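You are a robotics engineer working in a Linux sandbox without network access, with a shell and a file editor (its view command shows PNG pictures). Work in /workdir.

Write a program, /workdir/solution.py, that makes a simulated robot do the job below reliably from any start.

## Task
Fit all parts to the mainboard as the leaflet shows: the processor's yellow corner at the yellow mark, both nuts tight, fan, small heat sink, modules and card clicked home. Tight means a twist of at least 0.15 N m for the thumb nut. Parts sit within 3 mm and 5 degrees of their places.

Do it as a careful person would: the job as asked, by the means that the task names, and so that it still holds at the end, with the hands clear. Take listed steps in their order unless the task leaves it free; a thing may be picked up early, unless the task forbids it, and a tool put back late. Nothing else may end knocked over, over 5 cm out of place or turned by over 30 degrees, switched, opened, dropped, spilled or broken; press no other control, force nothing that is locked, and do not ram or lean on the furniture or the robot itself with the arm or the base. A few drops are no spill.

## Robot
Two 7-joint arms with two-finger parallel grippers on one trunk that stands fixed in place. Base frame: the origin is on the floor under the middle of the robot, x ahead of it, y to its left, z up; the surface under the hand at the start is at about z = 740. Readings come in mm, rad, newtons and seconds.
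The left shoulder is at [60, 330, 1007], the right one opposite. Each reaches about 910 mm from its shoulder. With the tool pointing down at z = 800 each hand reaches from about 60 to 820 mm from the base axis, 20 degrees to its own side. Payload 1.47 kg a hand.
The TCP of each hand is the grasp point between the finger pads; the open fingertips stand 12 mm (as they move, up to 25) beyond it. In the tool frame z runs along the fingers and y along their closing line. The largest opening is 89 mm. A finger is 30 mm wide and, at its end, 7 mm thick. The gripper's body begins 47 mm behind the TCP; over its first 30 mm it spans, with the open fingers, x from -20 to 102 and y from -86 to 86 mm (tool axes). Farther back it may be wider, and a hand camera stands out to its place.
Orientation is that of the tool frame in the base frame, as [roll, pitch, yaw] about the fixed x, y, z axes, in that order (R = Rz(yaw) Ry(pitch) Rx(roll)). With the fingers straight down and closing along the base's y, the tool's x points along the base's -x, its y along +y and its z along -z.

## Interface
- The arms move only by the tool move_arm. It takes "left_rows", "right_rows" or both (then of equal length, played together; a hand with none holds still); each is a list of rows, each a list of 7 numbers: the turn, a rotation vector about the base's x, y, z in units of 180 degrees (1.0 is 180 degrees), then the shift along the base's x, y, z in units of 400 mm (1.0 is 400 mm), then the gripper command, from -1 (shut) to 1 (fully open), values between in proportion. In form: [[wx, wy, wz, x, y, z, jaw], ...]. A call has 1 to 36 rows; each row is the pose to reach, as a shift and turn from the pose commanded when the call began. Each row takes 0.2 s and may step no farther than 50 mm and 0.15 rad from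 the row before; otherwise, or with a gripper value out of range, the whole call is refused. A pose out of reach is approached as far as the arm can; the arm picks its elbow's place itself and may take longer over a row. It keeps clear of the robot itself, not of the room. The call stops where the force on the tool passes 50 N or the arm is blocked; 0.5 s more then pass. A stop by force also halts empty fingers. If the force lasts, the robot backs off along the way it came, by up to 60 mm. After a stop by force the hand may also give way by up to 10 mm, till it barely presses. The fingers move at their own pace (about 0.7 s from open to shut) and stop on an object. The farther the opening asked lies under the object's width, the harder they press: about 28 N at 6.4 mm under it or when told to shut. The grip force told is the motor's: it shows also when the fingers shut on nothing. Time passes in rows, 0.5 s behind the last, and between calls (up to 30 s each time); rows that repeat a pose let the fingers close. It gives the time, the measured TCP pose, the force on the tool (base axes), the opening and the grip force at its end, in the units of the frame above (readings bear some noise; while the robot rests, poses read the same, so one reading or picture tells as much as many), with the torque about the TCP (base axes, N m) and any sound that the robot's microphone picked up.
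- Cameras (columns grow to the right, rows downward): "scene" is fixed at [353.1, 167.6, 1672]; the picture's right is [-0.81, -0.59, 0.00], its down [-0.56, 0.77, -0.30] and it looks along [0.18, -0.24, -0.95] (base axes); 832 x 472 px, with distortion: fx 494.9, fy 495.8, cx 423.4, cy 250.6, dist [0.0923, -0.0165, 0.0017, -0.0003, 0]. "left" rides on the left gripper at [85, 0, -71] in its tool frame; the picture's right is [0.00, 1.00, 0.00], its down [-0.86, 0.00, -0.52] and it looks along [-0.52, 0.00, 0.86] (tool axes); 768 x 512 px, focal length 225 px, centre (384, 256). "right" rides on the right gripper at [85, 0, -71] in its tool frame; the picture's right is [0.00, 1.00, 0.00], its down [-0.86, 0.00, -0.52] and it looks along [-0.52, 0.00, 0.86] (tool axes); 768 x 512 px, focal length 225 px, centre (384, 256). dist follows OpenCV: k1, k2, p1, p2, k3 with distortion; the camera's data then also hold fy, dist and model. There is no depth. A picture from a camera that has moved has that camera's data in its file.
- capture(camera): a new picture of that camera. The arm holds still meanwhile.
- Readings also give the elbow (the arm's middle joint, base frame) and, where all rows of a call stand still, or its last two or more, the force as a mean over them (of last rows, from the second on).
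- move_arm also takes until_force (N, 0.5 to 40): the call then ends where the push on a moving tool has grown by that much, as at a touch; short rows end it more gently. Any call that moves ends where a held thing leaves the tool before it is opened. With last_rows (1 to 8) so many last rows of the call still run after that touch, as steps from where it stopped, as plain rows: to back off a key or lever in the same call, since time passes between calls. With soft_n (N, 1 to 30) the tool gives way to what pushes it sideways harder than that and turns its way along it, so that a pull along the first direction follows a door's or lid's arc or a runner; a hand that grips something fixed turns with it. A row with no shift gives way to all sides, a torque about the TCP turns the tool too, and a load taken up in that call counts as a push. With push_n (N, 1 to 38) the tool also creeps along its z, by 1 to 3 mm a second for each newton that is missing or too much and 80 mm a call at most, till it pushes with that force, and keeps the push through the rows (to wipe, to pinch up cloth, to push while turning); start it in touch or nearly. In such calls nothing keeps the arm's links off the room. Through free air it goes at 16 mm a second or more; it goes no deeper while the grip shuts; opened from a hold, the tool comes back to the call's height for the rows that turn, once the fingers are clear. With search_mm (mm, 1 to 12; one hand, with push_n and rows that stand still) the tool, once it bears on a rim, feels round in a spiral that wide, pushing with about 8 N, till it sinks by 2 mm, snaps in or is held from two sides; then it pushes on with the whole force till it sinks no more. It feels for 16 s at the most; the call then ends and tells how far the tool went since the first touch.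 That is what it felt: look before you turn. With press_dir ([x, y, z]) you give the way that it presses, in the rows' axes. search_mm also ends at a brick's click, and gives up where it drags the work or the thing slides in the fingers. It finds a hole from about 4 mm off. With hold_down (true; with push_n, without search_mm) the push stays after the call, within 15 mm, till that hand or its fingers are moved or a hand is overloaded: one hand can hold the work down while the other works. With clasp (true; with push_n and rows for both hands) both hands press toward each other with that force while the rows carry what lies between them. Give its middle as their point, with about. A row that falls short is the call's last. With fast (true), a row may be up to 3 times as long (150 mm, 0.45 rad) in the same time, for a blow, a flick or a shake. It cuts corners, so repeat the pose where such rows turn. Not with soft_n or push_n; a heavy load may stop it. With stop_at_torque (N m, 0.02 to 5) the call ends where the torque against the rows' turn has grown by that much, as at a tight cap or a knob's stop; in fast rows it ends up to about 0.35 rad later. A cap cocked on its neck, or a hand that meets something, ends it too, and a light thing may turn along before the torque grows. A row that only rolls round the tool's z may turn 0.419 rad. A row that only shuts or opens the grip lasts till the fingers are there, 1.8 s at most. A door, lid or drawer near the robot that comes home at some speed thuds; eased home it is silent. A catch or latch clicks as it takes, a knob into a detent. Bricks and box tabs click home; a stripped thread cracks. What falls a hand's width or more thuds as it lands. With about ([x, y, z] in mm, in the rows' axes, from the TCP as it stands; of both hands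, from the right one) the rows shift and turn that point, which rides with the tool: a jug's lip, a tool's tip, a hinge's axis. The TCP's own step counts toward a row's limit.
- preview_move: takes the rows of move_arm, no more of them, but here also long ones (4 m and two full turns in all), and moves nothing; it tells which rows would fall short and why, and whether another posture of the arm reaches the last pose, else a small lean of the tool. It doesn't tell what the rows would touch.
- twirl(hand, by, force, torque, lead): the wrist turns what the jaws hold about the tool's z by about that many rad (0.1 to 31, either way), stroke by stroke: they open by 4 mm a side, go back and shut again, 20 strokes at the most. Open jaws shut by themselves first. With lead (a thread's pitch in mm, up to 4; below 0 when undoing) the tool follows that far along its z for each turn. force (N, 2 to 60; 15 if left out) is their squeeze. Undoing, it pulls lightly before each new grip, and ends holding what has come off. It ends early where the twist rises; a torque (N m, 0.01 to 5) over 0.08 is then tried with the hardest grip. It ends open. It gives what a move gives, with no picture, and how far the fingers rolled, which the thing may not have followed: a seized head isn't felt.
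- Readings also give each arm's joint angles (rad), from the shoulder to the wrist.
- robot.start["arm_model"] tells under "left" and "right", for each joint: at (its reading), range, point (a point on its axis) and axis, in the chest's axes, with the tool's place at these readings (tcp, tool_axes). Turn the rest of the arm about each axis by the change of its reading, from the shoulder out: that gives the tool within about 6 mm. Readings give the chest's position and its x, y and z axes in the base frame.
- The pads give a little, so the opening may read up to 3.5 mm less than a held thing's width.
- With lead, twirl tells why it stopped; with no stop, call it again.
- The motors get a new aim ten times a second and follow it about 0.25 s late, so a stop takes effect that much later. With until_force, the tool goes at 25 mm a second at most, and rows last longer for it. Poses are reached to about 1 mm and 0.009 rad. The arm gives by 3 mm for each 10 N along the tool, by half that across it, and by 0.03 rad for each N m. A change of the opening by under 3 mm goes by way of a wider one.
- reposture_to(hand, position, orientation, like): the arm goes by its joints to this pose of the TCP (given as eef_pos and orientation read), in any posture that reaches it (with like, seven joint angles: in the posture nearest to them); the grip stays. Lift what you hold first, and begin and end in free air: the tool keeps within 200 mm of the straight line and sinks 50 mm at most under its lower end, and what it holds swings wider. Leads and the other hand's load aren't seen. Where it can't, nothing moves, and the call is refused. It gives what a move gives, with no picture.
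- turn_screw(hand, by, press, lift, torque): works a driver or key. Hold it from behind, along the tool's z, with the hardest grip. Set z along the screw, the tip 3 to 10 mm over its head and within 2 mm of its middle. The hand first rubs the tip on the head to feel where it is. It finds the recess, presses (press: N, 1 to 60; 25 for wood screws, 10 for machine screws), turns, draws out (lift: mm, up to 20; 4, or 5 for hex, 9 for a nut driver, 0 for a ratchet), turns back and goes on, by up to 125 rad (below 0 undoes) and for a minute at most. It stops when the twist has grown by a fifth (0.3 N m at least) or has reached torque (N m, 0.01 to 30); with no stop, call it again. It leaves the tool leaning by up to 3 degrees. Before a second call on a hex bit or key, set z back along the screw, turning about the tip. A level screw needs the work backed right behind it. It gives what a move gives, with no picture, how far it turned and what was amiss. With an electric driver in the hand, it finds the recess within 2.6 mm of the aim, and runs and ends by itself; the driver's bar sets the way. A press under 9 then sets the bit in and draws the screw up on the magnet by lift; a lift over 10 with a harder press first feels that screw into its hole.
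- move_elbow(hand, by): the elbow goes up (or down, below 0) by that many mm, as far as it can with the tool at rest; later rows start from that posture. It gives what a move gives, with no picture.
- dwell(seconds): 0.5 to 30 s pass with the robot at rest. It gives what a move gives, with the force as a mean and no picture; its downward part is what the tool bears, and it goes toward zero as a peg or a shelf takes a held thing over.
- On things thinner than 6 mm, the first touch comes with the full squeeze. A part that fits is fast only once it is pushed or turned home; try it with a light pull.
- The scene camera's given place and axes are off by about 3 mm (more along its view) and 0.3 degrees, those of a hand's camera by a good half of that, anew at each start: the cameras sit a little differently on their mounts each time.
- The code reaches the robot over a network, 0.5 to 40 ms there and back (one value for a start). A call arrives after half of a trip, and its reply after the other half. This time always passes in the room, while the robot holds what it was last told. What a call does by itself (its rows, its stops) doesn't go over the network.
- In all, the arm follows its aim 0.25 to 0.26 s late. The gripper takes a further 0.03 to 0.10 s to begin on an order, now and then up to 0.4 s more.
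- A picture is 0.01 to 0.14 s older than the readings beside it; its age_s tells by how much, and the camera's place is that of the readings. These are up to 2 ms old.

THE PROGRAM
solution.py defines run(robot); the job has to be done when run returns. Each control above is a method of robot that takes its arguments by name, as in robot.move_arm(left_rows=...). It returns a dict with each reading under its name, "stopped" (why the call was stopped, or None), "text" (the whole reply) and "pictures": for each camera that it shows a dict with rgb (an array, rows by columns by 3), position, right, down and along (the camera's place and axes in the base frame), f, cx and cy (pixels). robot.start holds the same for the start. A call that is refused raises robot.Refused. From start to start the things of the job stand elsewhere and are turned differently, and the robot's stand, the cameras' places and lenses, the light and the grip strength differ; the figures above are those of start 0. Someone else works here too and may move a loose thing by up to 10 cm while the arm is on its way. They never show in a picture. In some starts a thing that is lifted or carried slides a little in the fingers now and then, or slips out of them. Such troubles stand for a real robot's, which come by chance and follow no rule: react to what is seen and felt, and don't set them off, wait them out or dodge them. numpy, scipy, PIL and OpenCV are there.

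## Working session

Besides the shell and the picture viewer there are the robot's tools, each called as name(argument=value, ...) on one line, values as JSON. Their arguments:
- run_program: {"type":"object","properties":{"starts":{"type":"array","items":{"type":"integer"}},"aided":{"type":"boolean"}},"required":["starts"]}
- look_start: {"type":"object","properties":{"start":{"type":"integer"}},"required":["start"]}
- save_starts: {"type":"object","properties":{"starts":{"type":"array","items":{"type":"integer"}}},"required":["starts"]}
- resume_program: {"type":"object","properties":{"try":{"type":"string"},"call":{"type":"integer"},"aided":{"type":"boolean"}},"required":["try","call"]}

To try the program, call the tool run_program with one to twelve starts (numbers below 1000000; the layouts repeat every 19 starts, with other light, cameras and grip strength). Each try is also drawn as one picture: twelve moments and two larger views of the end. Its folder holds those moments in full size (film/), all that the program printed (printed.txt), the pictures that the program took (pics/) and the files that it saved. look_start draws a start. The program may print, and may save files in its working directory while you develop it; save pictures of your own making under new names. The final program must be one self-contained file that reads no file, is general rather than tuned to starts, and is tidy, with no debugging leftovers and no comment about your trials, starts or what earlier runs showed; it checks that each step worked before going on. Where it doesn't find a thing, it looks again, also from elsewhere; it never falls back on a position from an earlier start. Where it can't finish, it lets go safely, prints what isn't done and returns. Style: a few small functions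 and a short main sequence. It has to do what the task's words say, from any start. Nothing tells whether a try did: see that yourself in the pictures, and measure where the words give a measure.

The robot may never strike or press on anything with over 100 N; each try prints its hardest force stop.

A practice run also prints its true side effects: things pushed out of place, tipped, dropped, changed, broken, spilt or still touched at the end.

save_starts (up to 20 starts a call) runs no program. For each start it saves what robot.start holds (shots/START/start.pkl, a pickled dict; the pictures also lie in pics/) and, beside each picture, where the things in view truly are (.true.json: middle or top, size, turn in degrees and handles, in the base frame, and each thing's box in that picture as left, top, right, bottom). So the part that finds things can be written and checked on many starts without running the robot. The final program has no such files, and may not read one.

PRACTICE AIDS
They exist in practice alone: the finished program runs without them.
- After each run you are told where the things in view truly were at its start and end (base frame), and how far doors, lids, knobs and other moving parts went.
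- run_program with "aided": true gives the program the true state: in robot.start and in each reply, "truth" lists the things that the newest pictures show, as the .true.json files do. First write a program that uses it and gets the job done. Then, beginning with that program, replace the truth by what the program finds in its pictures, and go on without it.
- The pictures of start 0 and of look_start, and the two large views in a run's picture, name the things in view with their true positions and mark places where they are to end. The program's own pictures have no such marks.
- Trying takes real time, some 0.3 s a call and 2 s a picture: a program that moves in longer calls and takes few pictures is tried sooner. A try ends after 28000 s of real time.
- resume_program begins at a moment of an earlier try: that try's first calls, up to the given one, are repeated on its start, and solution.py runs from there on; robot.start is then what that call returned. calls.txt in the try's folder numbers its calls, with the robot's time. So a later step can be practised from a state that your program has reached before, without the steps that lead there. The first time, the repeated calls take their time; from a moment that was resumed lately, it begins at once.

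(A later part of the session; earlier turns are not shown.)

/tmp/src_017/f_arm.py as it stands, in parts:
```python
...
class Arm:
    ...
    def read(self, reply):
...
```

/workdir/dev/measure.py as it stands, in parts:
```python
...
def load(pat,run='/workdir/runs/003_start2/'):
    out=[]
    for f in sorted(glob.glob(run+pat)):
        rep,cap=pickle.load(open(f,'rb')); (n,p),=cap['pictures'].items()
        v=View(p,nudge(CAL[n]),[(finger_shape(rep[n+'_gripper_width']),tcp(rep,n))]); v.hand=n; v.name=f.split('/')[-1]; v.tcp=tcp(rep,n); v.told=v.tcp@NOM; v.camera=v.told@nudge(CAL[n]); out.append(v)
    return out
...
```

```bash
cd /workdir; cat src/g_bench.py src/h_plan.py; cat dev/trace.py dev/res.sh dev/ev.sh; ls runs; ls runs/019_start128
```

```text
# ---------------------------------------------------------------- what is where

SURVEYS = [((600, 85, -70), (600, 145, 105)), ((480, 230, 0), (700, 160, 60)), ((450, 60, -110), (680, 60, 120))]
IN_SLOT, IN_HAND, LOOSE_IN_HAND = (1, 1, 0.5, 1, 1, 1), (0.05, 0.05, 5, 0.05, 0.05, 0.05), (2, 2, 3, 2, 2, 2)
FLAT, TILTED = (5, 5, 0.5, 0.1, 0.1, 8), (5, 5, 5, 8, 8, 8)
MARGIN = np.array([[-40, -70], [15, 70]])
NEAR_SEAT = {"click": (2.5, 2.5, 8, 6, 6, 6), "press": (7, 7, 9, 15, 15, 20),
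             "rest": (2.5, 2.5, 2.5, 5, 5, 30), "screw": (2, 2, 8, 6, 6, 30)}
SURE = 0.45


class Bench:
    """The two arms, and what is known about the things of the job."""

    def __init__(self, robot):
        self.arms = [Arm(robot, "right"), Arm(robot, "left")]
        self.board, holders, self.parts = kit()
        self.bases = [self.board, *holders]
        self.things = self.bases + self.parts
        self.area = None    # the corners of the part of the table that the work takes up
        self.misses = []    # poses of a hand in which it failed to grip

    def scene(self, *without):
        return [(t.shape, t.frame) for t in self.things if t.known and t not in without]

    def use(self, arm):
        for other in self.arms:
            if other is not arm:
                other.park()

    def nearest_arm(self, frame):
        """Makes way for the arm that reaches a pose more easily, and returns it."""
        arm = min(self.arms, key=lambda arm: arm.stretch(arm.upright(*frame[:3, 3], 0)))
        self.use(arm)
        return arm

    def in_seat(self, part):
        """Whether a part is so near its seat that no more than a push is needed."""
        errors = abs(np.array([gap(seat, part.frame) for seat in part.alike(self.board.frame @ part.seat)]))
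        return (errors < NEAR_SEAT[part.fastening]).all(1).any()

    def judge(self, thing, frame, views, slack=ON_TABLE, reaches=(14, 10, 2.5)):
        """The thing's pose refined from a guess, and how sure the views make it."""
        slack = np.sqrt(np.kron(np.eye(2), np.square(frame[:3, :3].T)) @ np.square(slack))
        carried = [t for t in self.things if t.base is thing]
        others = self.scene(thing, *carried) + [(t.shape, frame @ t.place) for t in carried]
        best = fit(thing.shape, frame, views, others, slack, reaches)
        while thing.ribs and slack[0] > thing.ribs:
            beside = [fit(thing.shape, best[0] @ pose(x), views, others, slack, (2.5,)) for x in both([thing.ribs])]
            if max(score for _, score in beside) < best[1] + 0.02:
                break
            best = max(beside, key=lambda found: found[1])
        like = 1 if thing.shape.shiny else likeness(thing.shape, best[0], views, others)
        note('judge', thing.name, desc(best[0]), 'moved', gap(frame, best[0]).round(1), f'edges {best[1]:.2f} like {like:.2f}')
        return best[0], best[1] * min(1, like / 0.4)

    def confirm(self, thing, views, slack=ON_TABLE, reaches=(14, 10, 2.5)):
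        """Whether the views show the thing about where it was; if so its pose is corrected."""
        frame, sure = self.judge(thing, thing.frame, views, slack, reaches)
        if sure > SURE:
            thing.put(frame, thing.base)
        note('   ', truth_of(thing))
        return sure > SURE

    def see(self, thing, arm, views):
        """Whether the views show a thing about where it was.  If not, it is looked for until it is found."""
        if not isinstance(thing, Part):
            return self.confirm(thing, views) or self.find_moved(thing, arm)
        if thing.base is not None and not self.see(thing.base, arm, views):
            return False
        slack = (IN_SLOT, (4, 2.5)) if thing.base or thing.fallen else ()
        return self.confirm(thing, views, *slack) or thing.fastening == "screw" and not thing.fallen or self.find_fallen(thing)

    def see_held(self, arm, views, slack, turns=(0,)):
        """Measures how far the held part has slid in the fingers, and which of these turns it has."""
        part = arm.held
        found = [self.judge(part, raised(part.frame @ pose(yaw=turn), -slide), views, slack, (6, 2.5)) + (slide,)
                 for turn in turns for slide in (0, 4)]
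        frame, sure, _ = max(found, key=lambda f: f[1] - f[2] / 80)
        if sure > SURE:
            part.put(frame, arm)
        note('   held', truth_of(part))

    def search(self, thing, views, area):
        """Looks for a thing that stands on the table somewhere in an area."""
        group = [(thing.shape, np.eye(4))] + [(t.shape, t.place) for t in self.things if t.base is thing]
        found = [(*self.judge(thing, guess, views), merit)
                 for guess, merit in candidates(group, views, area, thing.period, 3)]
        frame, sure, _ = max(found, key=lambda f: f[1] * f[2])
        if sure > SURE - 0.05:
            thing.put(frame)
        return sure > SURE - 0.05

    def surveys(self):
        """Looks over the whole table from more and more places; yields all its views so far."""
        views = []
        for stations in SURVEYS:
            for arm in self.arms:
                self.use(arm)
                new = [arm.look_at(x, y * arm.side, 230, twist) for x, y, twist in stations]
                gain = np.mean([table_gain(view) for view in new], 0).astype(np.float32)
                arm.gain = arm.gain * gain
                for view in new:
                    view.image *= gain
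                views += new
            yield views

    def survey(self, wanted):
        for views in self.surveys():
            wanted = [thing for thing in wanted if not self.search(thing, views, TABLE_AREA)]
            if not wanted:
                return
        raise Trouble("not found: " + ", ".join(thing.name for thing in wanted))

    def calibrate(self, arm):
        """Corrects the camera's place on the hand, from the board seen with the hand turned three ways."""
        self.use(arm)
        views = [arm.look_at(*self.board.frame[:2, 3], 130, twist) for twist in (90, 0, -90)]
        frame, mount, others = self.board.frame, arm.mount, self.scene(self.board)
        for reach in (8, 6, 4, 2.5, 2.5):
            edges = [visible_edges(BOARD, frame, view, others) for view in views]
            step, score = settle(
                lambda s: [v.project(moved(frame @ pose(s[0], s[1], 0, s[2]), e.points), v.camera @ nudge(s[3:]))
                           for v, e in zip(views, edges)], edges, views, (3, 3, 1, 2, 2, 2, 0.2, 0.2, 0.2), reach)
            frame, mount = frame @ pose(step[0], step[1], 0, step[2]), mount @ nudge(step[3:])
            for view in views:
                view.camera = view.hand @ mount
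        note('calibrate', arm.name, gap(LENS, mount), f'{score:.2f}', desc(frame))
        if score > 0.55:
            arm.mount = mount
            self.board.put(frame)
        return score > 0.55

    def get_bearings(self):
        for arm in self.arms:
            arm.roll(arm.side * math.degrees(arm.joints[6]))
        self.survey([thing for thing in self.things if thing.base is None])
        corners = np.vstack([moved(frame, shape.corners) for shape, frame in self.scene()])
        self.area = np.array([corners.min(0), corners.max(0)])[:, :2]
        for arm in self.arms[::-1]:
            if not self.calibrate(arm):
                self.find_moved(self.board, arm)
                self.calibrate(arm)

    def find_moved(self, thing, arm):
        """Finds a thing that has been pushed over the table, first near where it was."""
        note('RESULT find_moved', thing.name)
        spot = thing.frame[:2, 3]
        views = [arm.look_at(*spot, 190, twist) for twist in (-80, 80)]
        if not self.search(thing, views, spot + [[-160], [160]]):
            self.survey([thing])

    def around(self, spot, distance):
        """The corners of the part of the work area that is near a spot."""
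        return np.clip(spot[:2] + [[-distance], [distance]], *self.area + MARGIN)

    def look_round(self, frame, height):
        """Three views of a place, from a hand that keeps off what stands behind the work."""
        arm, (x, y) = self.nearest_arm(frame), np.clip(frame[:2, 3], self.area[0], self.area[1] - (50, 0))
        return [arm.look_at(x, y, height, twist) for twist in sorted((-100, 0, 100), reverse=bool(arm.twist(arm.aim) > 0))]

    def usual_places(self, part, views):
        """How sure the views make it that a part is in its holder or its seat; with its pose and its base."""
        return [(*self.judge(part, base.frame @ place, views, IN_SLOT, (6, 2.5))[::-1], base)
                for base, place in (part.home, (self.board, part.seat)) if base is not None]

    def suspects(self, part, views, area):
        """Yields the poses in an area at which the views suggest a part, the likeliest first."""
        for sure, frame, _ in self.usual_places(part, views):
            if sure > 0.3:
                yield frame
        scene = self.scene(part)
        witnesses, depth = [Witness(view, scene, part.shape) for view in views], depth_gauge(scene)
        for _ in range(3):
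            frame = tumbled(part.shape, witnesses, depth, area)[0]
            yield frame
            for witness in witnesses:
                witness.dismiss(moved(frame, part.shape.middle))

    def examine(self, part, guess, views):
        """Whether close views show a part near a guess, lying any way up; if so its pose is corrected."""
        scene, spot = self.scene(part), moved(guess, part.shape.middle)
        witnesses, depth = [Witness(view, scene, part.shape) for view in views], depth_gauge(scene)
        found = [(sure + 0.15 + merit_of(frame, witnesses), frame, base) for sure, frame, base in self.usual_places(part, views)
                 if sure > SURE and norm(moved(frame, part.shape.middle) - spot) < 30]
        for wobble, slack in enumerate((FLAT, TILTED)):
            for frame in [*tumbled(part.shape, witnesses, depth, self.around(spot, 35), wobble)] + [guess] * wobble:
                frame, sure = self.judge(part, frame, views, slack, (6, 4, 2.5, 2.5))
                room, merit = clearance(part.shape, frame, scene), merit_of(frame, witnesses)
                score = sure + merit + 0.05 * min(0, room + 1) - 0.08 * wobble
                borne = depth(moved(frame, skin(part.shape)[0][:1000] + part.shape.middle)).max() > -7
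                if min(sure, score) > SURE and room > -4 and merit > 0 and borne:
                    found.append((score, frame, None))
        if found:
            score, frame, base = max(found, key=lambda f: f[0])
            part.put(frame, base)
            part.fallen = base is None
            note('RESULT found', part.name, desc(frame), f'{score:.2f}', getattr(base, 'name', ''), truth_of(part))
        return bool(found)

    def find_fallen(self, part):
        """Finds a part that has been dropped or moved, first near where it was, then all over the table."""
        views, spot = self.look_round(part.frame, 190), part.frame[:2, 3]
        for base in self.bases:
            if norm(base.frame[:2, 3] - spot) < 200 and not self.confirm(base, views):
                self.search(base, views, base.frame[:2, 3] + [[-130], [130]])
        near = self.suspects(part, views, self.around(spot, 190))
        far = (frame for views in self.surveys() for frame in self.suspects(part, views[-4:], self.area + MARGIN))
        for guess in itertools.chain(near, far):
            if self.examine(part, guess, self.look_round(guess @ pose(*part.shape.middle), 110)):
                return
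        raise Trouble(f"the {part.name} cannot be found")


# ---------------------------------------------------------------- choosing grips

PLAY = 11            # how much wider than a part the fingers open
HANDOVER_COST, LIMIT = 14, 80
ACROSS = {"x": pose(yaw=90), "y": pose(), "z": pose(roll=90)}

Grip = collections.namedtuple("Grip", "cost hand width")      # the hand's pose in the part's frame
Hold = collections.namedtuple("Hold", "cost arm grip frame")  # an arm with a grip on the part at a pose


def cheapest(*choices):
    return min(choices, key=lambda choice: choice[0])


def pinch_grips(block, half_x, width, half_z):
    """Grips that close along the y axis of a block: from all round, at several places and depths."""
    face = np.insert(grid_over(np.array([[-1, -1], [1.01, 1.01]]), 0.05).reshape(-1, 2) * (half_x, half_z), 1, 0, 1)
    full = min(1, 15 / max(half_x, half_z)) * min(1, 9 / min(half_x, half_z))
    for angle in range(0, 360, 10):
        x, _, z = (face @ pose(pitch=angle)[:3, :3]).T
        for aside in np.linspace(-1, 1, 9) * (x.max() + 11):
            under = z[abs(x - aside) < 15]
            for depth in (1.5, 2.5, 5, 7.5, 10, 13, 18):
                share = min(1, (under < under.min() + depth).sum() / len(face) / full)
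                hand = block @ pose(pitch=angle) @ pose(aside, 0, under.min() + depth - fingertip(width))
                yield Grip(1.5 * (1 - share) + 12 / depth + abs(aside) / 8, hand, width)


@functools.cache
def grips(shape, pinches):
    """All grips in which the fingers touch the part only where they should."""
    found = []
    for rank, (axes, middle, halves) in enumerate(pinches):
        for axis in axes:
            half_x, half_y, half_z = abs(np.array(halves) @ ACROSS[axis][:3, :3])
            found += [Grip(cost + 2.5 * rank, hand @ pose(yaw=flip), width)
                      for cost, hand, width in pinch_grips(pose(*middle) @ ACROSS[axis], half_x, 2 * half_y, half_z)
                      if clearance(hand_shape(round(width + 2)), hand, [(shape, np.eye(4))]) > 0 for flip in (0, 180)]
    return found


def crowding(bench, hand, width, play, *without):
    """How little room the hand has at a pose, open and shut; infinite if none."""
    wide, shut = hand_shape(round(width + play)), hand_shape(round(width))
    room = moved(hand, shut.corners)[:, 2].min() + 0.5 - TABLE_Z
    for shape in (wide, shut):
        room = min(room, clearance(shape, hand, bench.scene(*without))) if room >= 0 else room
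    x, y, height = moved(raised(hand, -TABLE_Z), wide.corners).T
    (_, right), (far, left) = bench.area
    beyond = max(0, *(x - far - 10 - height / 2), *(np.maximum(right - y, y - left)[height < 100] - 25))
    missed = sum(norm(gap(hand, miss)) < 25 for miss in bench.misses)
    return max(0, 2 - room) + beyond / 4 + 10 * missed if room >= 0 else math.inf


def buried(scene, hands, widths):
    """A quick test of many poses of the hand: whether a corner of it is under the table or in something on it."""
    depth, (widths, kinds) = depth_gauge(scene), np.unique(widths, return_inverse=True)
    corners = np.array([hand_shape(round(width)).corners for width in widths]).swapaxes(0, 1)
    return np.any([depth((hands[:, :3, :3] @ corner[kinds, :, None])[..., 0] + hands[:, :3, 3]) > 0.5 for corner in corners], 0)


def holds(bench, part, frame, play):
    """For each arm and grip on the part at a pose: the least it may cost, and a function for the Hold itself."""
    frames, choices = part.alike(frame), grips(part.shape, part.pinches)
    hands = np.array(frames)[:, None] @ np.array([grip.hand for grip in choices])
    usable = tilt_of(hands) < 66
    widths = np.broadcast_to([grip.width + play for grip in choices], usable.shape)
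    usable[usable.copy()] = ~buried(bench.scene(part), hands[usable], widths[usable])
    costs = np.where(usable, tilt_of(hands) / 10 + np.maximum(tilt_of(hands) - 55, 0), np.inf) + [grip.cost for grip in choices]
    costs = np.hstack([costs + arm.strain(hands) for arm in bench.arms])

    @functools.cache
    def hold(number):
        arm, grip = bench.arms[number // len(choices)], choices[number % len(choices)]
        best = Hold(math.inf, arm, grip, frame)
        for turn in np.argsort(costs[:, number]):
            if costs[turn, number] < best.cost:
                cost = costs[turn, number] + crowding(bench, frames[turn] @ grip.hand, grip.width, play, part)
                best = cheapest(best, Hold(cost, arm, grip, frames[turn]))
        return best
    return costs.min(0), hold


def affordable(costs, hold):
    """A spread of the possible Holds, with more of the cheap ones."""
    numbers = np.argsort(costs)[:(costs < LIMIT).sum()]
    numbers = numbers[np.unique((np.linspace(0, 1, 1500, endpoint=False) ** 2 * len(numbers)).astype(int))[:len(numbers)]]
    return sorted((hold(number) for number in numbers if hold(number).cost < LIMIT), key=lambda found: found.cost)


def handover(part, givers, takers, limit):
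    """A cheap pair of Holds, one for each arm, that can be on the part together."""
    def best_of(pairs, best):
        for giver, taker in sorted(pairs, key=lambda pair: pair[0].cost + pair[1].cost):
            cost, scene = giver.cost + taker.cost + HANDOVER_COST, [(hand_shape(round(giver.grip.width + 4)), giver.grip.hand)]
            if cost < best[0] and giver.arm is not taker.arm and giver.grip.hand[:3, 2] @ taker.grip.hand[:3, 2] < 0.4:
                room = clearance(hand_shape(round(taker.grip.width + PLAY - 2)), taker.grip.hand, scene)
                best = cheapest(best, (cost + max(0, 3 - room) if room > 0.5 else math.inf, giver, taker))
        return best

    takers = [Hold(cost, arm, grip._replace(hand=turn @ grip.hand), frame @ inv(turn))
              for cost, arm, grip, frame in takers for turn in part.alike(np.eye(4))]
    shares = np.random.default_rng(0).random((100000 if givers and takers else 0, 2)) ** 2
    best = best_of([(givers[i], takers[j]) for i, j in np.unique((shares * (len(givers), len(takers))).astype(int), axis=0)],
                   (limit, None, None))
    if best[1] is not None:
        best = best_of([(best[1], taker) for taker in takers], best)
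        best = best_of([(giver, best[2]) for giver in givers], best)
    return best


def fitting_holds(bench, part):
    return holds(bench, part, raised(bench.board.frame @ part.seat, part.release + 0.5), PLAY - 4)


def plan(bench, part):
    """The Holds for picking the part up and for fitting it, or None; their arms differ if it has to change hands."""
    (picks, pick_hold), (fits, fit_hold) = holds(bench, part, part.frame, PLAY), fitting_holds(bench, part)
    best = LIMIT, None, None
    for number in np.argsort(picks + fits):
        if picks[number] + fits[number] < best[0] and pick_hold(number).cost + fits[number] < best[0]:
            best = cheapest(best, (pick_hold(number).cost + fit_hold(number).cost, pick_hold(number), fit_hold(number)))
    if best[0] > picks.min() + fits.min() + HANDOVER_COST:
        best = cheapest(best, handover(part, affordable(picks, pick_hold), affordable(fits, fit_hold), best[0]))
    if best[1] is None:
        best = LIMIT, next(iter(affordable(picks, pick_hold)), None), None
    note('plan', part.name, f'{best[0]:.1f}', *(told(h) for h in best[1:] if h))
    return best[1:]


def plan_taking(bench, giver):
    """The Hold with which the other arm can take over what an arm holds, and fit it."""
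    part = giver.held
    giving = Hold(0, giver, Grip(0, inv(part.place), giver.span), part.frame)
    taking = handover(part, [giving], affordable(*fitting_holds(bench, part)), LIMIT)[2]
    if taking is None:
        raise Trouble(f"the {part.name} cannot change hands")
    return taking


import pickle as _pk, re
np.set_printoptions(precision=2, suppress=True, linewidth=200)
_T = {'n': 0, 'calls': 0, 'truth': None, 't': 0}
_LOG = open('log.txt', 'a', buffering=1)
def note(*a): print(' ', *a, file=_LOG)
def trace(a, frames, options):
    import sys
    f = sys._getframe(2)
    while f.f_code.co_name in ('go', 'travel', 'follow', 'jaws', 'shift'): f = f.f_back
    e = a.frame[:3, 3] - frames[-1][:3, 3]
    note(f"#{_T['calls']} {_T['t']:.0f}s {a.name[0]} {f.f_code.co_name} n{len(frames)} {options or ''} at {a.frame[:3,3].round(1)} e {e.round(1)} {gap(frames[-1], a.frame)[3:].round(1)} f {a.force.round(1)} w {a.width} q7 {_T[a.name][6]:.2f} tw {a.twist(a.frame):.0f} st {a.stretch(a.frame):.0f}", _T['heard'] or '', a.stopped[:60])
    if (norm(e) > 4 or norm(gap(frames[-1], a.frame)[3:]) > 3) and not options and len(frames) <= 36 or _T.get('verbose'):
        note('      joints', np.array(a.joints), 'text', ' | '.join(l for l in _T['text'].split('\n') if not re.match(r'(left|right|chest)[_ ]|time', l))[:500])
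def desc(T): return f"{T[:3,3].round(1)} yaw {yaw_of(T):.1f} tilt {gap(pose(*T[:3,3],yaw_of(T)),T)[3:5].round(1)}"
_read0 = Arm.read
def _read(s, rep):
    _T['t'] = rep['time']; _T['text'] = rep.get('text', ''); _T[s.name] = rep[s.name + '_joint angles']; _T['heard'] = rep.get('heard'); _T['calls'] += rep is not s.robot.start
    _read0(s, rep)
Arm.read = _read
def _look(s):
    s.read(s.robot.dwell(seconds=0.5)); s.check_hold()
    cap = s.robot.capture(camera=s.name); p = cap['pictures'][s.name]; _T['calls'] += 1; _T['n'] += 1
    v = View(p, s); v.id = _T['n']; v.truth = cap.get('truth')
    _T['truth'] = cap.get('truth')
    _pk.dump(dict(jpg=cv2.imencode('.png', p['rgb'])[1], f=p['f'], cx=p['cx'], cy=p['cy'], frame=s.frame, mount=s.mount, gain=s.gain, width=s.width, name=s.name, truth=cap.get('truth'), call=_T['calls'], things=[(t.name, t.frame if t.known else None, getattr(t.base, 'name', None)) for t in _T['bench'].things] if 'bench' in _T else None), open(f"v{_T['n']:03d}.pkl", 'wb'))
    note(f"#{_T['calls']} look v{_T['n']:03d}")
    return v
Arm.look = _look

def truth_of(thing):
    th = _T['truth']
    if not th: return ''
    th = th['things'] if isinstance(th, dict) else th
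    key = thing.name.replace('first ', '').replace('second ', '')
    c = [t for t in th if t['name'] == key or t['name'] == 'processor ' + key]
    if not c: return 'unseen'
    mid = moved(thing.frame, (thing.shape.low + thing.shape.high) / 2)
    t = min(c, key=lambda t: norm(mid - t['centre']))
    return f"truth-est {(np.array(t['centre']) - mid).round(1)} yaw {t.get('yaw')} tilt {t.get('tilt')}"

def told(h):
    hand = h.frame @ h.grip.hand; tip = (h.grip.hand @ pose(z=fingertip(h.grip.width)))[:3, 3]
    return f"[{h.arm.name[0]} {h.cost:.1f} w{h.grip.width:.0f} tip {tip.round(1)} tilt {tilt_of(hand):.0f} st {h.arm.stretch(hand):.0f} tw {h.arm.twist(hand):.0f}]"
#!/bin/bash
# usage: res.sh RUN [starts]
r=$1; shift
for d in $(ls -dv /workdir/runs/${r}_start*); do s=${d##*start}; if [ $# -gt 0 ] && [[ ! " $* " =~ " $s " ]]; then continue; fi
echo -n "[$s] "; grep -h 'RESULT' $d/log.txt | sed -E 's/ *RESULT //; s/first /1/; s/second /2/; s/thumb nut/nut/; s/ heat sink//; s/memory module/mem/; s/ module//; s/processor/cpu/; s/clock //; s/video //' | python3 -c "
import sys,re
o=[]
for l in sys.stdin:
    l=l.strip(); m=re.match(r'insert (\S+) \[(.*)\] (\w+)',l)
    if m:
        e=[float(x) for x in m[2].split()]; ok=m[3]=='True' or (m[1] in('cpu','large','1nut','2nut','cell') and e[2]<1.5 and abs(e[0])+abs(e[1])<3)
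        if not ok: o.append(f'{m[1]}({e[0]:.1f},{e[1]:.1f},{e[2]:.1f})')
        else: o.append(m[1][:2])
    elif l.startswith('screw'): o.append('T' if 'True' in l else 't')
    elif l.startswith('press_down'): o.append('pd'+l.split()[-2][0]+l.split()[-1])
    else: o.append('<'+l[:60]+'>')
print(' '.join(o))"; done
#!/bin/bash
# usage: ev.sh RUN pattern [starts]: events of a run
r=$1; p=$2; shift; shift
for d in $(ls -dv /workdir/runs/${r}_start*); do s=${d##*start}; if [ $# -gt 0 ] && [[ ! " $* " =~ " $s " ]]; then continue; fi
echo "== $s"; grep -n -E 'RESULT|^  plan' $d/log.txt | grep -E "$p" | sed -E 's/ *RESULT //; s/ thumb nut/ nut/; s/ heat sink//; s/clock //; s/ module//; s/slipped out of the fingers/slip/; s/truth-est/Δ/; s/ +/ /g' | cut -c1-170; done
002_start2
003_start2
004_start2
005_start2
006_start2
007_start2
007_start21
007_start40
007_start59
008_start2
009_start0
009_start1
009_start10
009_start11
009_start13
009_start15
009_start17
009_start3
009_start4
009_start6
009_start8
009_start9
010_start0
010_start1
010_start10
010_start13
010_start16
010_start17
010_start2
010_start3
010_start4
010_start6
010_start8
010_start9
011_start16
012_start0
012_start1
012_start10
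012_start12
012_start13
012_start2
012_start3
012_start4
012_start5
012_start6
012_start7
012_start9
013_start100
013_start101
013_start102
013_start103
013_start104
013_start105
013_start106
013_start107
013_start108
013_start109
013_start110
013_start112
014_start107
015_start102
016_start2
017_start114
017_start115
017_start116
017_start117
017_start118
017_start119
018_start120
018_start121
018_start122
018_start123
018_start124
018_start125
018_start126
018_start127
019_start128
019_start129
019_start130
019_start131
019_start132
019_start133
calls.txt
film
film.png
log.txt
pics
printed.txt
solution.py
v001.pkl
v002.pkl
v003.pkl
v004.pkl
v005.pkl
v006.pkl
v007.pkl
v008.pkl
v009.pkl
v010.pkl
v011.pkl
v012.pkl
v013.pkl
v014.pkl
v015.pkl
v016.pkl
v017.pkl
v018.pkl
v019.pkl
v020.pkl
v021.pkl
v022.pkl
v023.pkl
v024.pkl
v025.pkl
v026.pkl
v027.pkl
v028.pkl
v029.pkl
v030.pkl
v031.pkl
v032.pkl
v033.pkl
v034.pkl
v035.pkl
v036.pkl
v037.pkl
v038.pkl
v039.pkl
v040.pkl
v041.pkl
v042.pkl
v043.pkl
v044.pkl
v045.pkl
v046.pkl
v047.pkl
v048.pkl
v049.pkl
v050.pkl
v051.pkl
v052.pkl
v053.pkl
v054.pkl
v055.pkl
v056.pkl
```

```bash
cd /workdir; cat > /tmp/nutz.py <<'E'
import pickle,glob,sys,re
for d in sorted(glob.glob('/workdir/runs/0*')):
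    vs=sorted(glob.glob(d+'/v*.pkl'))
    if not vs: continue
    try: log=open(d+'/log.txt').read()
    except: continue
    if 'screw' not in log: continue
    out=None
    for v in vs[::-1]:
        p=pickle.load(open(v,'rb')); th=p.get('truth')
        if not th: continue
        th=th['things'] if isinstance(th,dict) else th
        n=[t for t in th if 'nut' in t['name']]
        s=[t for t in th if 'large' in t['name'] or t['name']=='heat sink']
        if len(n)==2:
            out=([round(t['centre'][2],1) for t in n],[round(t['centre'][2],1) for t in s]); break
    print(d[14:],out)
E
python3 /tmp/nutz.py | tail -50; grep -n -A60 '===== screw' runs/019_start128/log.txt | grep -E 'screw|torques|roll' | cut -c1-170 | head -90
```

```text
010_start1 ([789.0, 790.0], [782.0, 755.0])
010_start10 ([789.0, 790.0], [782.0])
010_start13 ([789.0, 790.0], [782.0])
010_start2 ([789.0, 790.0], [782.0])
010_start4 ([789.0, 790.0], [782.0])
010_start6 ([789.0, 790.0], [782.0])
010_start8 ([789.0, 790.0], [782.0])
010_start9 ([789.0, 790.0], [782.0])
012_start0 ([789.0, 790.0], [782.0])
012_start13 ([789.0, 790.0], [782.0])
012_start2 ([789.0, 790.0], [782.0])
012_start4 ([789.0, 789.0], [782.0])
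013_start101 ([789.0, 790.0], [783.0])
013_start102 ([789.0, 790.0], [782.0])
013_start104 ([789.0, 790.0], [782.0])
013_start105 ([789.0, 790.0], [782.0])
013_start106 ([789.0, 789.0], [782.0])
013_start107 ([789.0, 790.0], [782.0, 755.0])
013_start108 ([789.0, 790.0], [782.0])
013_start109 ([789.0, 790.0], [782.0, 755.0])
013_start112 ([789.0, 790.0], [782.0])
019_start128 ([789.0, 790.0], [782.0])
019_start129 ([789.0, 790.0], [782.0])
019_start130 ([789.0, 790.0], [782.0])
019_start131 ([789.0, 790.0], [782.0])
019_start132 ([789.0, 790.0], [782.0])
019_start133 ([789.0, 790.0], [782.0])
262:  ===== screw first thumb nut
267-  #174 368s r screw n13 {'until_force': 6} at [601.4 -41.2 821. ] e [ 0.2  0.7 -0.5] [ 0.  -0.3 -0.1] f [-0.2 -0.2  0.8] w 32.8 q7 -2.14 tw -140 st 540  
268-  #175 369s r screw n1  at [601.4 -41.9 821.1] e [ 0.1 -0.3 -0.2] [ 0.1  0.3 -0. ] f [ 0.1 -0.9  0.4] w 20.8 q7 -2.14 tw -140 st 542  
269-  #176 373s r roll n13 {'stop_at_torque': 0.15} at [601.2 -41.9 820.4] e [-0.1 -0.2 -0.8] [ 0.  -0.2  0.3] f [ 0.6 -0.4 -0.6] w 20.8 q7 2.66 tw 160 st 540  
270-  #177 374s r screw n1  at [601.3 -42.  821.2] e [ 0.  -0.2  0.3] [ 0.  -0.1  0.2] f [ 0.3  0.4 -0.6] w 32.9 q7 2.66 tw 160 st 540  
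271-  #178 378s r roll n13  at [600.9 -42.3 821. ] e [-0.4 -0.4 -0. ] [-0.3 -0.1 -0.2] f [-0.6 -0.4 -0.5] w 32.9 q7 -2.15 tw -140 st 539  
272-  #179 378s r screw n2 {'until_force': 6} at [601.6 -42.3 821. ] e [ 0.4 -0.4 -0.5] [0.1 0.  0. ] f [ 0.  -0.4  0.4] w 32.9 q7 -2.14 tw -140 st 541  
273-  #180 380s r screw n1  at [600.2 -41.7 820.8] e [-1.1  0.3 -0.5] [0.1 0.  0. ] f [0.1 0.3 0. ] w 21.1 q7 -2.14 tw -140 st 540  
274-  #181 383s r roll n13 {'stop_at_torque': 0.15} at [600.9 -42.9 820.1] e [ 0. -1. -1.] [-0.1  0.1  0.3] f [-1.5 -2.8 -1.2] w 21.1 q7 2.66 tw 160 st 541  
275-  #182 384s r screw n1  at [601.  -41.7 821.3] e [0.1 0.6 0.6] [ 0.   0.  -0.3] f [-0.4 -0.7 -0.8] w 32.5 q7 2.66 tw 160 st 541  
276-  #183 387s r roll n13  at [601.6 -41.9 821.9] e [0.7 0.2 1. ] [-0.   0.1 -0.1] f [-0.7 -0.2  0.7] w 32.5 q7 -2.15 tw -140 st 542  
277-  #184 388s r screw n2 {'until_force': 6} at [601.3 -41.7 821.9] e [0.1 0.2 0.4] [0.1 0.1 0. ] f [ 0.5 -0.1  0. ] w 32.5 q7 -2.14 tw -140 st 542  
278-  #185 389s r screw n1  at [601.3 -42.  821.9] e [ 0.1 -0.2  0.3] [0.2 0.1 0. ] f [-0.  -0.4  0.3] w 20.7 q7 -2.14 tw -140 st 542  
279-  #186 392s r roll n13 {'stop_at_torque': 0.15} at [601.2 -42.1 821.2] e [-0.1 -0.2 -0.5] [ 0.  -0.2 -0.1] f [1.4 0.5 0.2] w 20.7 q7 2.65 tw 160 st 540  
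280-  #187 393s r screw n1  at [601.2 -42.1 821.2] e [-0.  -0.1 -0.3] [ 0.  -0.1 -0.1] f [-0.  -0.1  0.2] w 32.7 q7 2.65 tw 160 st 540  
281-  #188 396s r roll n13  at [601.6 -41.5 822. ] e [0.4 0.5 0.6] [-0.2  0.3 -0.1] f [-0.4  0.1 -0.4] w 32.7 q7 -2.15 tw -140 st 542  
282-  #189 397s r screw n2 {'until_force': 6} at [601.7 -41.  821.1] e [ 0.5  0.9 -0.4] [-0.3  0.3  0. ] f [-0.4  0.6 -0.7] w 32.7 q7 -2.15 tw -140 st 542  
283-  #190 398s r screw n1  at [601.2 -41.9 820.8] e [-0.2 -0.4 -0.5] [ 0.3 -0.2  0.1] f [ 0.8 -0.7 -0.4] w 20.8 q7 -2.14 tw -140 st 541  
284-  #191 401s r roll n13 {'stop_at_torque': 0.15} at [601.1 -42.2 820.1] e [-0.2 -0.5 -1. ] [ 0.  -0.3  0.1] f [-0.5 -0.2 -0.7] w 20.8 q7 2.65 tw 160 st 539  
285-  #192 402s r screw n1  at [600.9 -42.  822.1] e [-0.3 -0.1  1.4] [ 0.  -0.3  0.2] f [ 0.4  0.  -1.1] w 32.9 q7 2.66 tw 160 st 539  
286-  #193 405s r roll n13  at [601.4 -40.6 822. ] e [0.3 1.3 0.7] [-0.2  0.2 -0.2] f [0.9 0.1 0. ] w 32.9 q7 -2.14 tw -140 st 541  
287-  #194 406s r screw n2 {'until_force': 6} at [601.6 -41.6 822.3] e [0.4 0.3 0.8] [0.1 0.1 0. ] f [-0.1 -0.4  0. ] w 32.9 q7 -2.13 tw -140 st 542  
288-  #195 407s r screw n1  at [601.4 -42.1 822.2] e [ 0.1 -0.3  0.4] [0.2 0.1 0.1] f [-0.6 -0.7  0.2] w 20.7 q7 -2.13 tw -140 st 542  
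289-  #196 410s r roll n13 {'stop_at_torque': 0.15} at [601.5 -42.1 821.4] e [ 0.1 -0.2 -0.6] [-0.2 -0.1  0.1] f [ 0.1  0.  -0.2] w 20.7 q7 2.65 tw 160 st 541  
290-  #197 411s r screw n1  at [601.4 -42.2 821.3] e [-0.  -0.2 -0.4] [-0.2 -0.1 -0.1] f [-0.1  0.1  0.4] w 32.8 q7 2.65 tw 160 st 541  
291-  #198 414s r roll n13  at [601.7 -42.4 822.2] e [ 0.3 -0.3  0.6] [ 0.1  0.  -0.1] f [ 0.  -0.7  0.8] w 32.8 q7 -2.13 tw -140 st 542  
292-  #199 415s r screw n2 {'until_force': 6} at [600.6 -42.  821.4] e [-0.6 -0.1 -0.1] [-0.   0.2  0.2] f [ 0.2  0.9 -0.8] w 32.8 q7 -2.13 tw -140 st 541  
293-  #200 416s r screw n1  at [600.6 -42.  821.5] e [-0.3 -0.1  0.1] [-0.   0.1  0.1] f [ 0.  -0.2  0.1] w 20.7 q7 -2.13 tw -140 st 541  
294-  #201 420s r roll n13 {'stop_at_torque': 0.15} at [600.7 -42.4 820.9] e [-0.1 -0.5 -0.6] [ 0.2 -0.  -0. ] f [-1.  -2.3  1.1] w 20.7 q7 2.65 tw 160 st 540  
295-  #202 420s r screw n1  at [600.7 -41.8 820.9] e [-0.1  0.3 -0.3] [ 0.1 -0.  -0. ] f [ 0.3 -0.6  0.5] w 32.7 q7 2.65 tw 160 st 540  
296-  #203 424s r roll n13  at [600.5 -42.  820.9] e [-0.2 -0.  -0.2] [ 0.   0.1 -0.2] f [ 0.  -0.5  0.1] w 32.7 q7 -2.13 tw -140 st 540  
300-  RESULT screw first thumb nut False
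301:  ===== screw second thumb nut
308-  #212 445s l screw n13 {'until_force': 6} at [598.5  57.4 821. ] e [-0.5 -0.2 -0.5] [ 0.1 -0.1  0.1] f [-0.1 -0.4 -0.1] w 32.6 q7 2.90 tw 160 st 531  
309-  #213 446s l screw n1  at [599.   57.9 820.9] e [ 0.2  0.4 -0.4] [-0.  -0.1  0.1] f [ 0.7  0.3 -0.1] w 20.8 q7 2.90 tw 160 st 531  
310-  #214 449s l roll n13 {'stop_at_torque': 0.15} at [599.   58.  820.4] e [ 0.1  0.3 -0.7] [-0.1 -0.1 -0.1] f [1.1 1.  0. ] w 20.8 q7 -1.93 tw -140 st 531  
311-  #215 450s l screw n1  at [598.5  57.6 821. ] e [-0.4 -0.2  0.2] [-0.  -0.1  0.1] f [ 0.9  0.4 -0.4] w 32.5 q7 -1.93 tw -140 st 531  
312-  #216 453s l roll n13  at [598.4  57.9 821.9] e [-0.4  0.2  1. ] [ 0.   0.1 -0. ] f [-0.3  0.4 -0.8] w 32.5 q7 2.90 tw 160 st 531  
313-  #217 454s l screw n2 {'until_force': 6} at [598.6  57.9 821.3] e [-0.4  0.3 -0.2] [ 0.1 -0.  -0. ] f [-0.6 -0.1 -0.7] w 32.5 q7 2.90 tw 160 st 531  
314-  #218 455s l screw n1  at [598.9  58.3 821.3] e [ 0.1  0.6 -0.1] [-0.1  0.  -0. ] f [ 0.5  0.3 -0.2] w 21.0 q7 2.90 tw 160 st 531  
315-  #219 458s l roll n13 {'stop_at_torque': 0.15} at [598.9  57.9 820.8] e [ 0.  -0.1 -0.6] [-0.2 -0.1 -0. ] f [-0.5  2.5 -0.1] w 21.0 q7 -1.93 tw -140 st 532  
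316-  #220 459s l screw n1  at [598.6  56.6 821.9] e [-0.3 -1.3  0.8] [-0.1 -0.1 -0. ] f [-0.2  0.8 -0.5] w 32.8 q7 -1.93 tw -140 st 532  
317-  #221 462s l roll n13  at [599.7  57.8 821.6] e [0.9 0.4 0.2] [ 0.3  0.1 -0.3] f [ 0.3 -0.4  0.1] w 32.8 q7 2.90 tw 160 st 533  
318-  #222 463s l screw n2 {'until_force': 6} at [598.5  57.  820.8] e [-0.5 -0.6 -0.7] [0.1 0.2 0.1] f [-0.4 -0.2  0.2] w 32.8 q7 2.89 tw 160 st 532  
319-  #223 464s l screw n1  at [598.9  57.5 820.9] e [ 0.1  0.1 -0.3] [-0.1  0.  -0.1] f [1.6 0.4 0.1] w 20.8 q7 2.90 tw 160 st 532  
320-  #224 467s l roll n13 {'stop_at_torque': 0.15} at [599.   57.7 820.4] e [ 0.2  0.3 -0.7] [-0.2 -0.  -0.1] f [ 1.7  1.  -1.3] w 20.8 q7 -1.92 tw -140 st 532  
321-  #225 468s l screw n1  at [598.9  57.2 821.9] e [-0.  -0.3  1.1] [-0.1 -0.  -0.1] f [ 0.6  0.2 -1.1] w 32.8 q7 -1.92 tw -140 st 533  
322-  #226 471s l roll n13  at [598.3  58.1 820.6] e [-0.6  0.7 -0.6] [ 0.1 -0.  -0. ] f [0.2 0.  0.4] w 32.8 q7 2.90 tw 160 st 531  
323-  #227 472s l screw n2 {'until_force': 6} at [598.2  57.7 821.8] e [-0.8  0.1  0.3] [-0.   0.2  0.2] f [ 0.4  0.3 -0.6] w 32.8 q7 2.90 tw 160 st 532  
324-  #228 473s l screw n1  at [598.6  58.  821.8] e [-0.1  0.3  0.2] [-0.1  0.1  0.1] f [ 0.3  0.1 -0.2] w 20.9 q7 2.90 tw 160 st 532  
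325-  #229 476s l roll n13 {'stop_at_torque': 0.15} at [598.5  57.7 821.4] e [-0.2 -0.1 -0.3] [-0.1 -0.3  0.1] f [-1.9 -0.8 -0.4] w 20.9 q7 -1.93 tw -140 st 531  
326-  #230 477s l screw n1  at [598.5  57.7 821.5] e [-0.1 -0.1 -0.1] [-0.  -0.2  0. ] f [-0.2 -0.1 -0.3] w 32.3 q7 -1.93 tw -140 st 531  
327-  #231 480s l roll n13  at [599.9  57.9 822. ] e [1.3 0.2 0.5] [ 0.4  0.2 -0.3] f [ 0.5 -0.3 -1.1] w 32.3 q7 2.90 tw 160 st 534  
328-  #232 481s l screw n2 {'until_force': 6} at [598.5  56.9 821.4] e [-0.5 -0.7 -0.1] [-0.1 -0.1  0.1] f [ 0.4 -0.8 -0.1] w 32.3 q7 2.90 tw 160 st 531  
329-  #233 482s l screw n1  at [599.1  57.4 821.4] e [ 0.3  0.1 -0. ] [-0.2 -0.1 -0.1] f [ 0.8  0.5 -0. ] w 20.8 q7 2.90 tw 160 st 531  
330-  #234 485s l roll n13 {'stop_at_torque': 0.15} at [599.2  57.9 820.7] e [ 0.3  0.5 -0.7] [0.  0.  0.1] f [-1.2  2.3 -0.4] w 20.8 q7 -1.92 tw -140 st 531  
331-  #235 486s l screw n1  at [598.8  57.1 821.7] e [-0.2 -0.5  0.6] [ 0.  -0.   0.1] f [-0.   0.8 -0.2] w 32.8 q7 -1.92 tw -140 st 531  
332-  #236 490s l roll n13  at [598.8  57.2 821.2] e [-0.1 -0.2 -0.2] [ 0.1  0.2 -0.1] f [-0.1 -1.2  0.2] w 32.8 q7 2.91 tw 160 st 532  
333-  #237 490s l screw n2 {'until_force': 6} at [598.8  57.2 821.1] e [-0.2 -0.4 -0.4] [0.  0.1 0.1] f [ 1.4 -0.7 -0.4] w 32.8 q7 2.91 tw 160 st 532  
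334-  #238 491s l screw n1  at [599.   57.4 821.1] e [ 0.1 -0.1 -0.2] [0.  0.1 0.1] f [0.8 0.4 0.1] w 21.1 q7 2.91 tw 160 st 532  
335-  #239 494s l roll n13 {'stop_at_torque': 0.15} at [599.2  57.7 820.5] e [ 0.2  0.3 -0.7] [-0.2  0.2  0.2] f [0.8 2.2 0.4] w 21.1 q7 -1.93 tw -140 st 533  
336-  #240 495s l screw n1  at [598.4  57.  821.4] e [-0.7 -0.5  0.5] [ 0.1 -0.  -0.2] f [ 0.   0.8 -0.8] w 32.8 q7 -1.92 tw -140 st 532  
337-  #241 499s l roll n13  at [598.2  57.2 821.3] e [-0.6 -0.1  0.2] [-0.   0.1 -0.1] f [ 0.1 -0.1  1.5] w 32.8 q7 2.92 tw 160 st 532  
338-  #242 500s l screw n2 {'until_force': 6} at [599.   57.4 822.1] e [-0.  -0.2  0.6] [-0.1  0.2 -0. ] f [-0.5  0.2  0.3] w 32.8 q7 2.92 tw 160 st 532  
339-  #243 500s l screw n1  at [598.8  57.5 822. ] e [-0.2 -0.   0.3] [-0.4 -0.2 -0. ] f [-0.4 -0.1 -0.2] w 20.6 q7 2.92 tw 160 st 530  
340-  #244 504s l roll n13 {'stop_at_torque': 0.15} at [599.2  57.8 821.6] e [ 0.3  0.3 -0.2] [ 0.4 -0.1  0.3] f [-1.1  0.1 -0.6] w 20.6 q7 -1.92 tw -140 st 530  
341-  #245 504s l screw n1  at [599.7  58.  822.2] e [0.7 0.4 0.5] [ 0.2 -0.1  0.1] f [-0.3 -0.1 -0.1] w 32.7 q7 -1.93 tw -140 st 530  
342-  #246 508s l roll n13  at [600.   57.5 822.6] e [ 0.7 -0.3  0.7] [-0.2 -0.3 -0.3] f [0.  1.2 0.7] w 32.7 q7 2.91 tw 160 st 530  
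343-  #247 509s l screw n2 {'until_force': 6} at [598.9  57.8 821.2] e [-0.1  0.2 -0.3] [ 0.  -0.1 -0.2] f [ 0.2 -1.1  0.5] w 32.7 q7 2.91 tw 160 st 531  
344-  #248 510s l screw n1  at [598.8  57.8 821.2] e [-0.2  0.1 -0.2] [ 0.  -0.1 -0.1] f [-0.4 -0.1  0.1] w 20.7 q7 2.91 tw 160 st 531  
345-  #249 513s l roll n13 {'stop_at_torque': 0.15} at [598.8  57.9 820.7] e [-0.1  0.2 -0.6] [  0.2   0.  -56.1] f [-0.4  0.1  0.3] w 20.7 q7 -1.00 tw -84 st 530  stoppe
346-  #250 514s l screw n1  at [598.9  57.9 820.9] e [0.1 0.  0.2] [ 0.1  0.  -0. ] f [-0.1  0.  -0.3] w 32.7 q7 -1.00 tw -84 st 530  
347-  #251 516s l roll n11  at [599.4  57.9 821. ] e [ 0.6 -0.   0.2] [-0.1  0.   0. ] f [ 0.4 -0.2  0.2] w 32.7 q7 2.91 tw 160 st 531  
348-  #252 517s l screw n2 {'until_force': 6} at [597.8  56.6 821.7] e [-1.2 -1.   0.2] [ 0.  -0.3  0.2] f [-1.5  0.2 -0.8] w 32.7 q7 2.91 tw 160 st 530  
349-  #253 518s l screw n1  at [598.4  58.3 821.3] e [-0.1  1.1 -0.3] [0.4 0.3 0. ] f [-0.8  1.2  0.4] w 21.2 q7 2.90 tw 160 st 532  
350-  #254 519s l roll n1 {'stop_at_torque': 0.3} at [598.6  58.  821.4] e [ 0.1  0.3 -0.1] [-0.1  0.2 -0.3] f [0.4 2.6 0.6] w 21.0 q7 2.77 tw 151 st 532  
351-  #255 520s l roll n1 {'stop_at_torque': 0.3} at [598.7  57.9 821.4] e [ 0.2  0.1 -0. ] [-0.2  0.2 -0.6] f [ 0.4  2.2 -0.1] w 21.0 q7 2.63 tw 143 st 532  
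352-  #256 520s l roll n1 {'stop_at_torque': 0.3} at [598.6  57.6 821.5] e [ 0.  -0.2  0.1] [-0.1  0.   0.1] f [1.7 2.7 0.7] w 21.0 q7 2.48 tw 133 st 532  
353-  #257 521s l roll n1 {'stop_at_torque': 0.3} at [598.6  57.6 821.5] e [ 0.  -0.1  0. ] [-0.  -0.  -0.4] f [-0.4  1.2  0.8] w 21.1 q7 2.34 tw 125 st 532  
354-  #258 522s l roll n1 {'stop_at_torque': 0.3} at [598.6  57.4 821.5] e [ 0.  -0.3  0. ] [-0.1 -0.2 -0.2] f [-0.3  2.7 -0.1] w 21.1 q7 2.19 tw 116 st 531  
355-  #259 522s l roll n1 {'stop_at_torque': 0.3} at [598.5  57.3 821.5] e [-0.1 -0.3  0. ] [-0.  -0.1  0.2] f [ 0.2  1.1 -0.1] w 21.1 q7 2.04 tw 106 st 531  
356-        torques [0.12 0.13 0.15 0.21 0.22 0.26]
357-  #260 524s l screw n1  at [598.5  57.2 821.5] e [-0.1 -0.3  0. ] [ 0.  -0.1  0.6] f [0.1 0.5 0. ] w 32.7 q7 2.03 tw 106 st 531  
361-  RESULT screw second thumb nut True
362:  ===== screw first thumb nut
368-  #269 542s r screw n13 {'until_force': 6} at [601.7 -42.4 821.1] e [ 0.6 -0.7 -0.4] [-0.  -0.   0.1] f [-0.9 -0.1  0.3] w 32.7 q7 -2.30 tw -140 st 541  
369-  #270 543s r screw n1  at [601.7 -42.4 821. ] e [ 0.4 -0.4 -0.3] [-0. -0.  0.] f [-0.  -0.2 -0.1] w 20.7 q7 -2.30 tw -140 st 541  
370-  #271 544s r roll n13 {'stop_at_torque': 0.15} at [601.4 -42.8 821. ] e [-0.1 -0.7 -0.2] [-0.  -0.  90.5] f [ 0.   0.7 -0.5] w 20.7 q7 -1.81 tw -110 st 540  stopped 
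371-  #272 545s r screw n1  at [601.5 -42.7 821.1] e [0.1 0.1 0.1] [-0.  0. -0.] f [-0.1 -0.1 -0.2] w 32.7 q7 -1.81 tw -110 st 540  
372-  #273 546s r roll n2  at [601.3 -42.3 821.2] e [-0.1  0.5  0.2] [ 0.1 -0.1 -0.2] f [0.1 0.8 1.3] w 32.7 q7 -2.29 tw -140 st 540  
```

```bash
cd /workdir; for s in 128 129 130 131 132 133; do echo == $s; grep -E 'torques|RESULT screw' runs/019_start$s/log.txt | cut -c1-150; done; cat runs/019_start128/printed.txt | head -20
```

```text
== 128
  RESULT screw first thumb nut False
        torques [0.12 0.13 0.15 0.21 0.22 0.26]
  RESULT screw second thumb nut True
        torques [0.06 0.14 0.16 0.17 0.18 0.18 0.19 0.21 0.21 0.24]
  RESULT screw first thumb nut True
        torques [0.02 0.07 0.08 0.08 0.09 0.1  0.1  0.13 0.13 0.14 0.16 0.19 0.19 0.2  0.24 0.24]
  RESULT screw second thumb nut True
== 129
  RESULT screw first thumb nut False
        torques [0.04 0.13 0.16 0.18 0.19 0.21 0.22 0.25]
  RESULT screw second thumb nut True
        torques [0.01 0.06 0.06 0.12 0.12 0.13 0.13 0.14 0.16 0.17 0.17 0.18 0.18 0.2  0.21 0.22]
  RESULT screw first thumb nut True
        torques [0.01 0.12 0.14 0.16 0.17 0.19 0.2  0.22 0.28]
  RESULT screw second thumb nut True
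== 130
  RESULT screw first thumb nut False
        torques [0.01 0.05 0.06 0.08 0.1  0.1  0.13 0.13 0.14 0.15 0.15 0.18 0.19 0.19 0.19 0.23]
  RESULT screw second thumb nut True
        torques [0.   0.   0.05 0.05 0.06 0.07 0.08 0.13 0.14 0.15 0.16 0.16 0.17 0.19 0.19 0.19]
  RESULT screw first thumb nut True
        torques [0.04 0.04 0.04 0.06 0.09 0.1  0.11 0.12 0.14 0.14 0.15 0.15 0.16 0.18 0.2  0.23]
  RESULT screw second thumb nut True
== 131
  RESULT screw first thumb nut False
        torques [0.15 0.15 0.16 0.21 0.24 0.25]
  RESULT screw second thumb nut True
        torques [0.12 0.12 0.14 0.15 0.15 0.17 0.17 0.17 0.18 0.19 0.21 0.21 0.22]
  RESULT screw first thumb nut True
        torques [0.09 0.1  0.11 0.13 0.13 0.14 0.16 0.16 0.18 0.19 0.23 0.26 0.28]
  RESULT screw second thumb nut True
== 132
  RESULT screw first thumb nut False
        torques [0.1  0.1  0.15 0.19 0.22 0.24 0.27]
  RESULT screw second thumb nut True
        torques [0.08 0.1  0.13 0.13 0.14 0.14 0.17 0.18 0.19 0.19 0.21 0.23 0.25]
  RESULT screw first thumb nut True
        torques [0.01 0.1  0.18 0.2  0.22 0.22]
  RESULT screw second thumb nut True
== 133
  RESULT screw first thumb nut False
        torques [0.09 0.1  0.16 0.22 0.25 0.26]
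  RESULT screw second thumb nut True
        torques [0.   0.03 0.12 0.13 0.14 0.14 0.14 0.15 0.15 0.15 0.17 0.17 0.18 0.19 0.19 0.25]
  RESULT screw first thumb nut True
        torques [0.1  0.12 0.14 0.16 0.2  0.22 0.25]
  RESULT screw second thumb nut True
```

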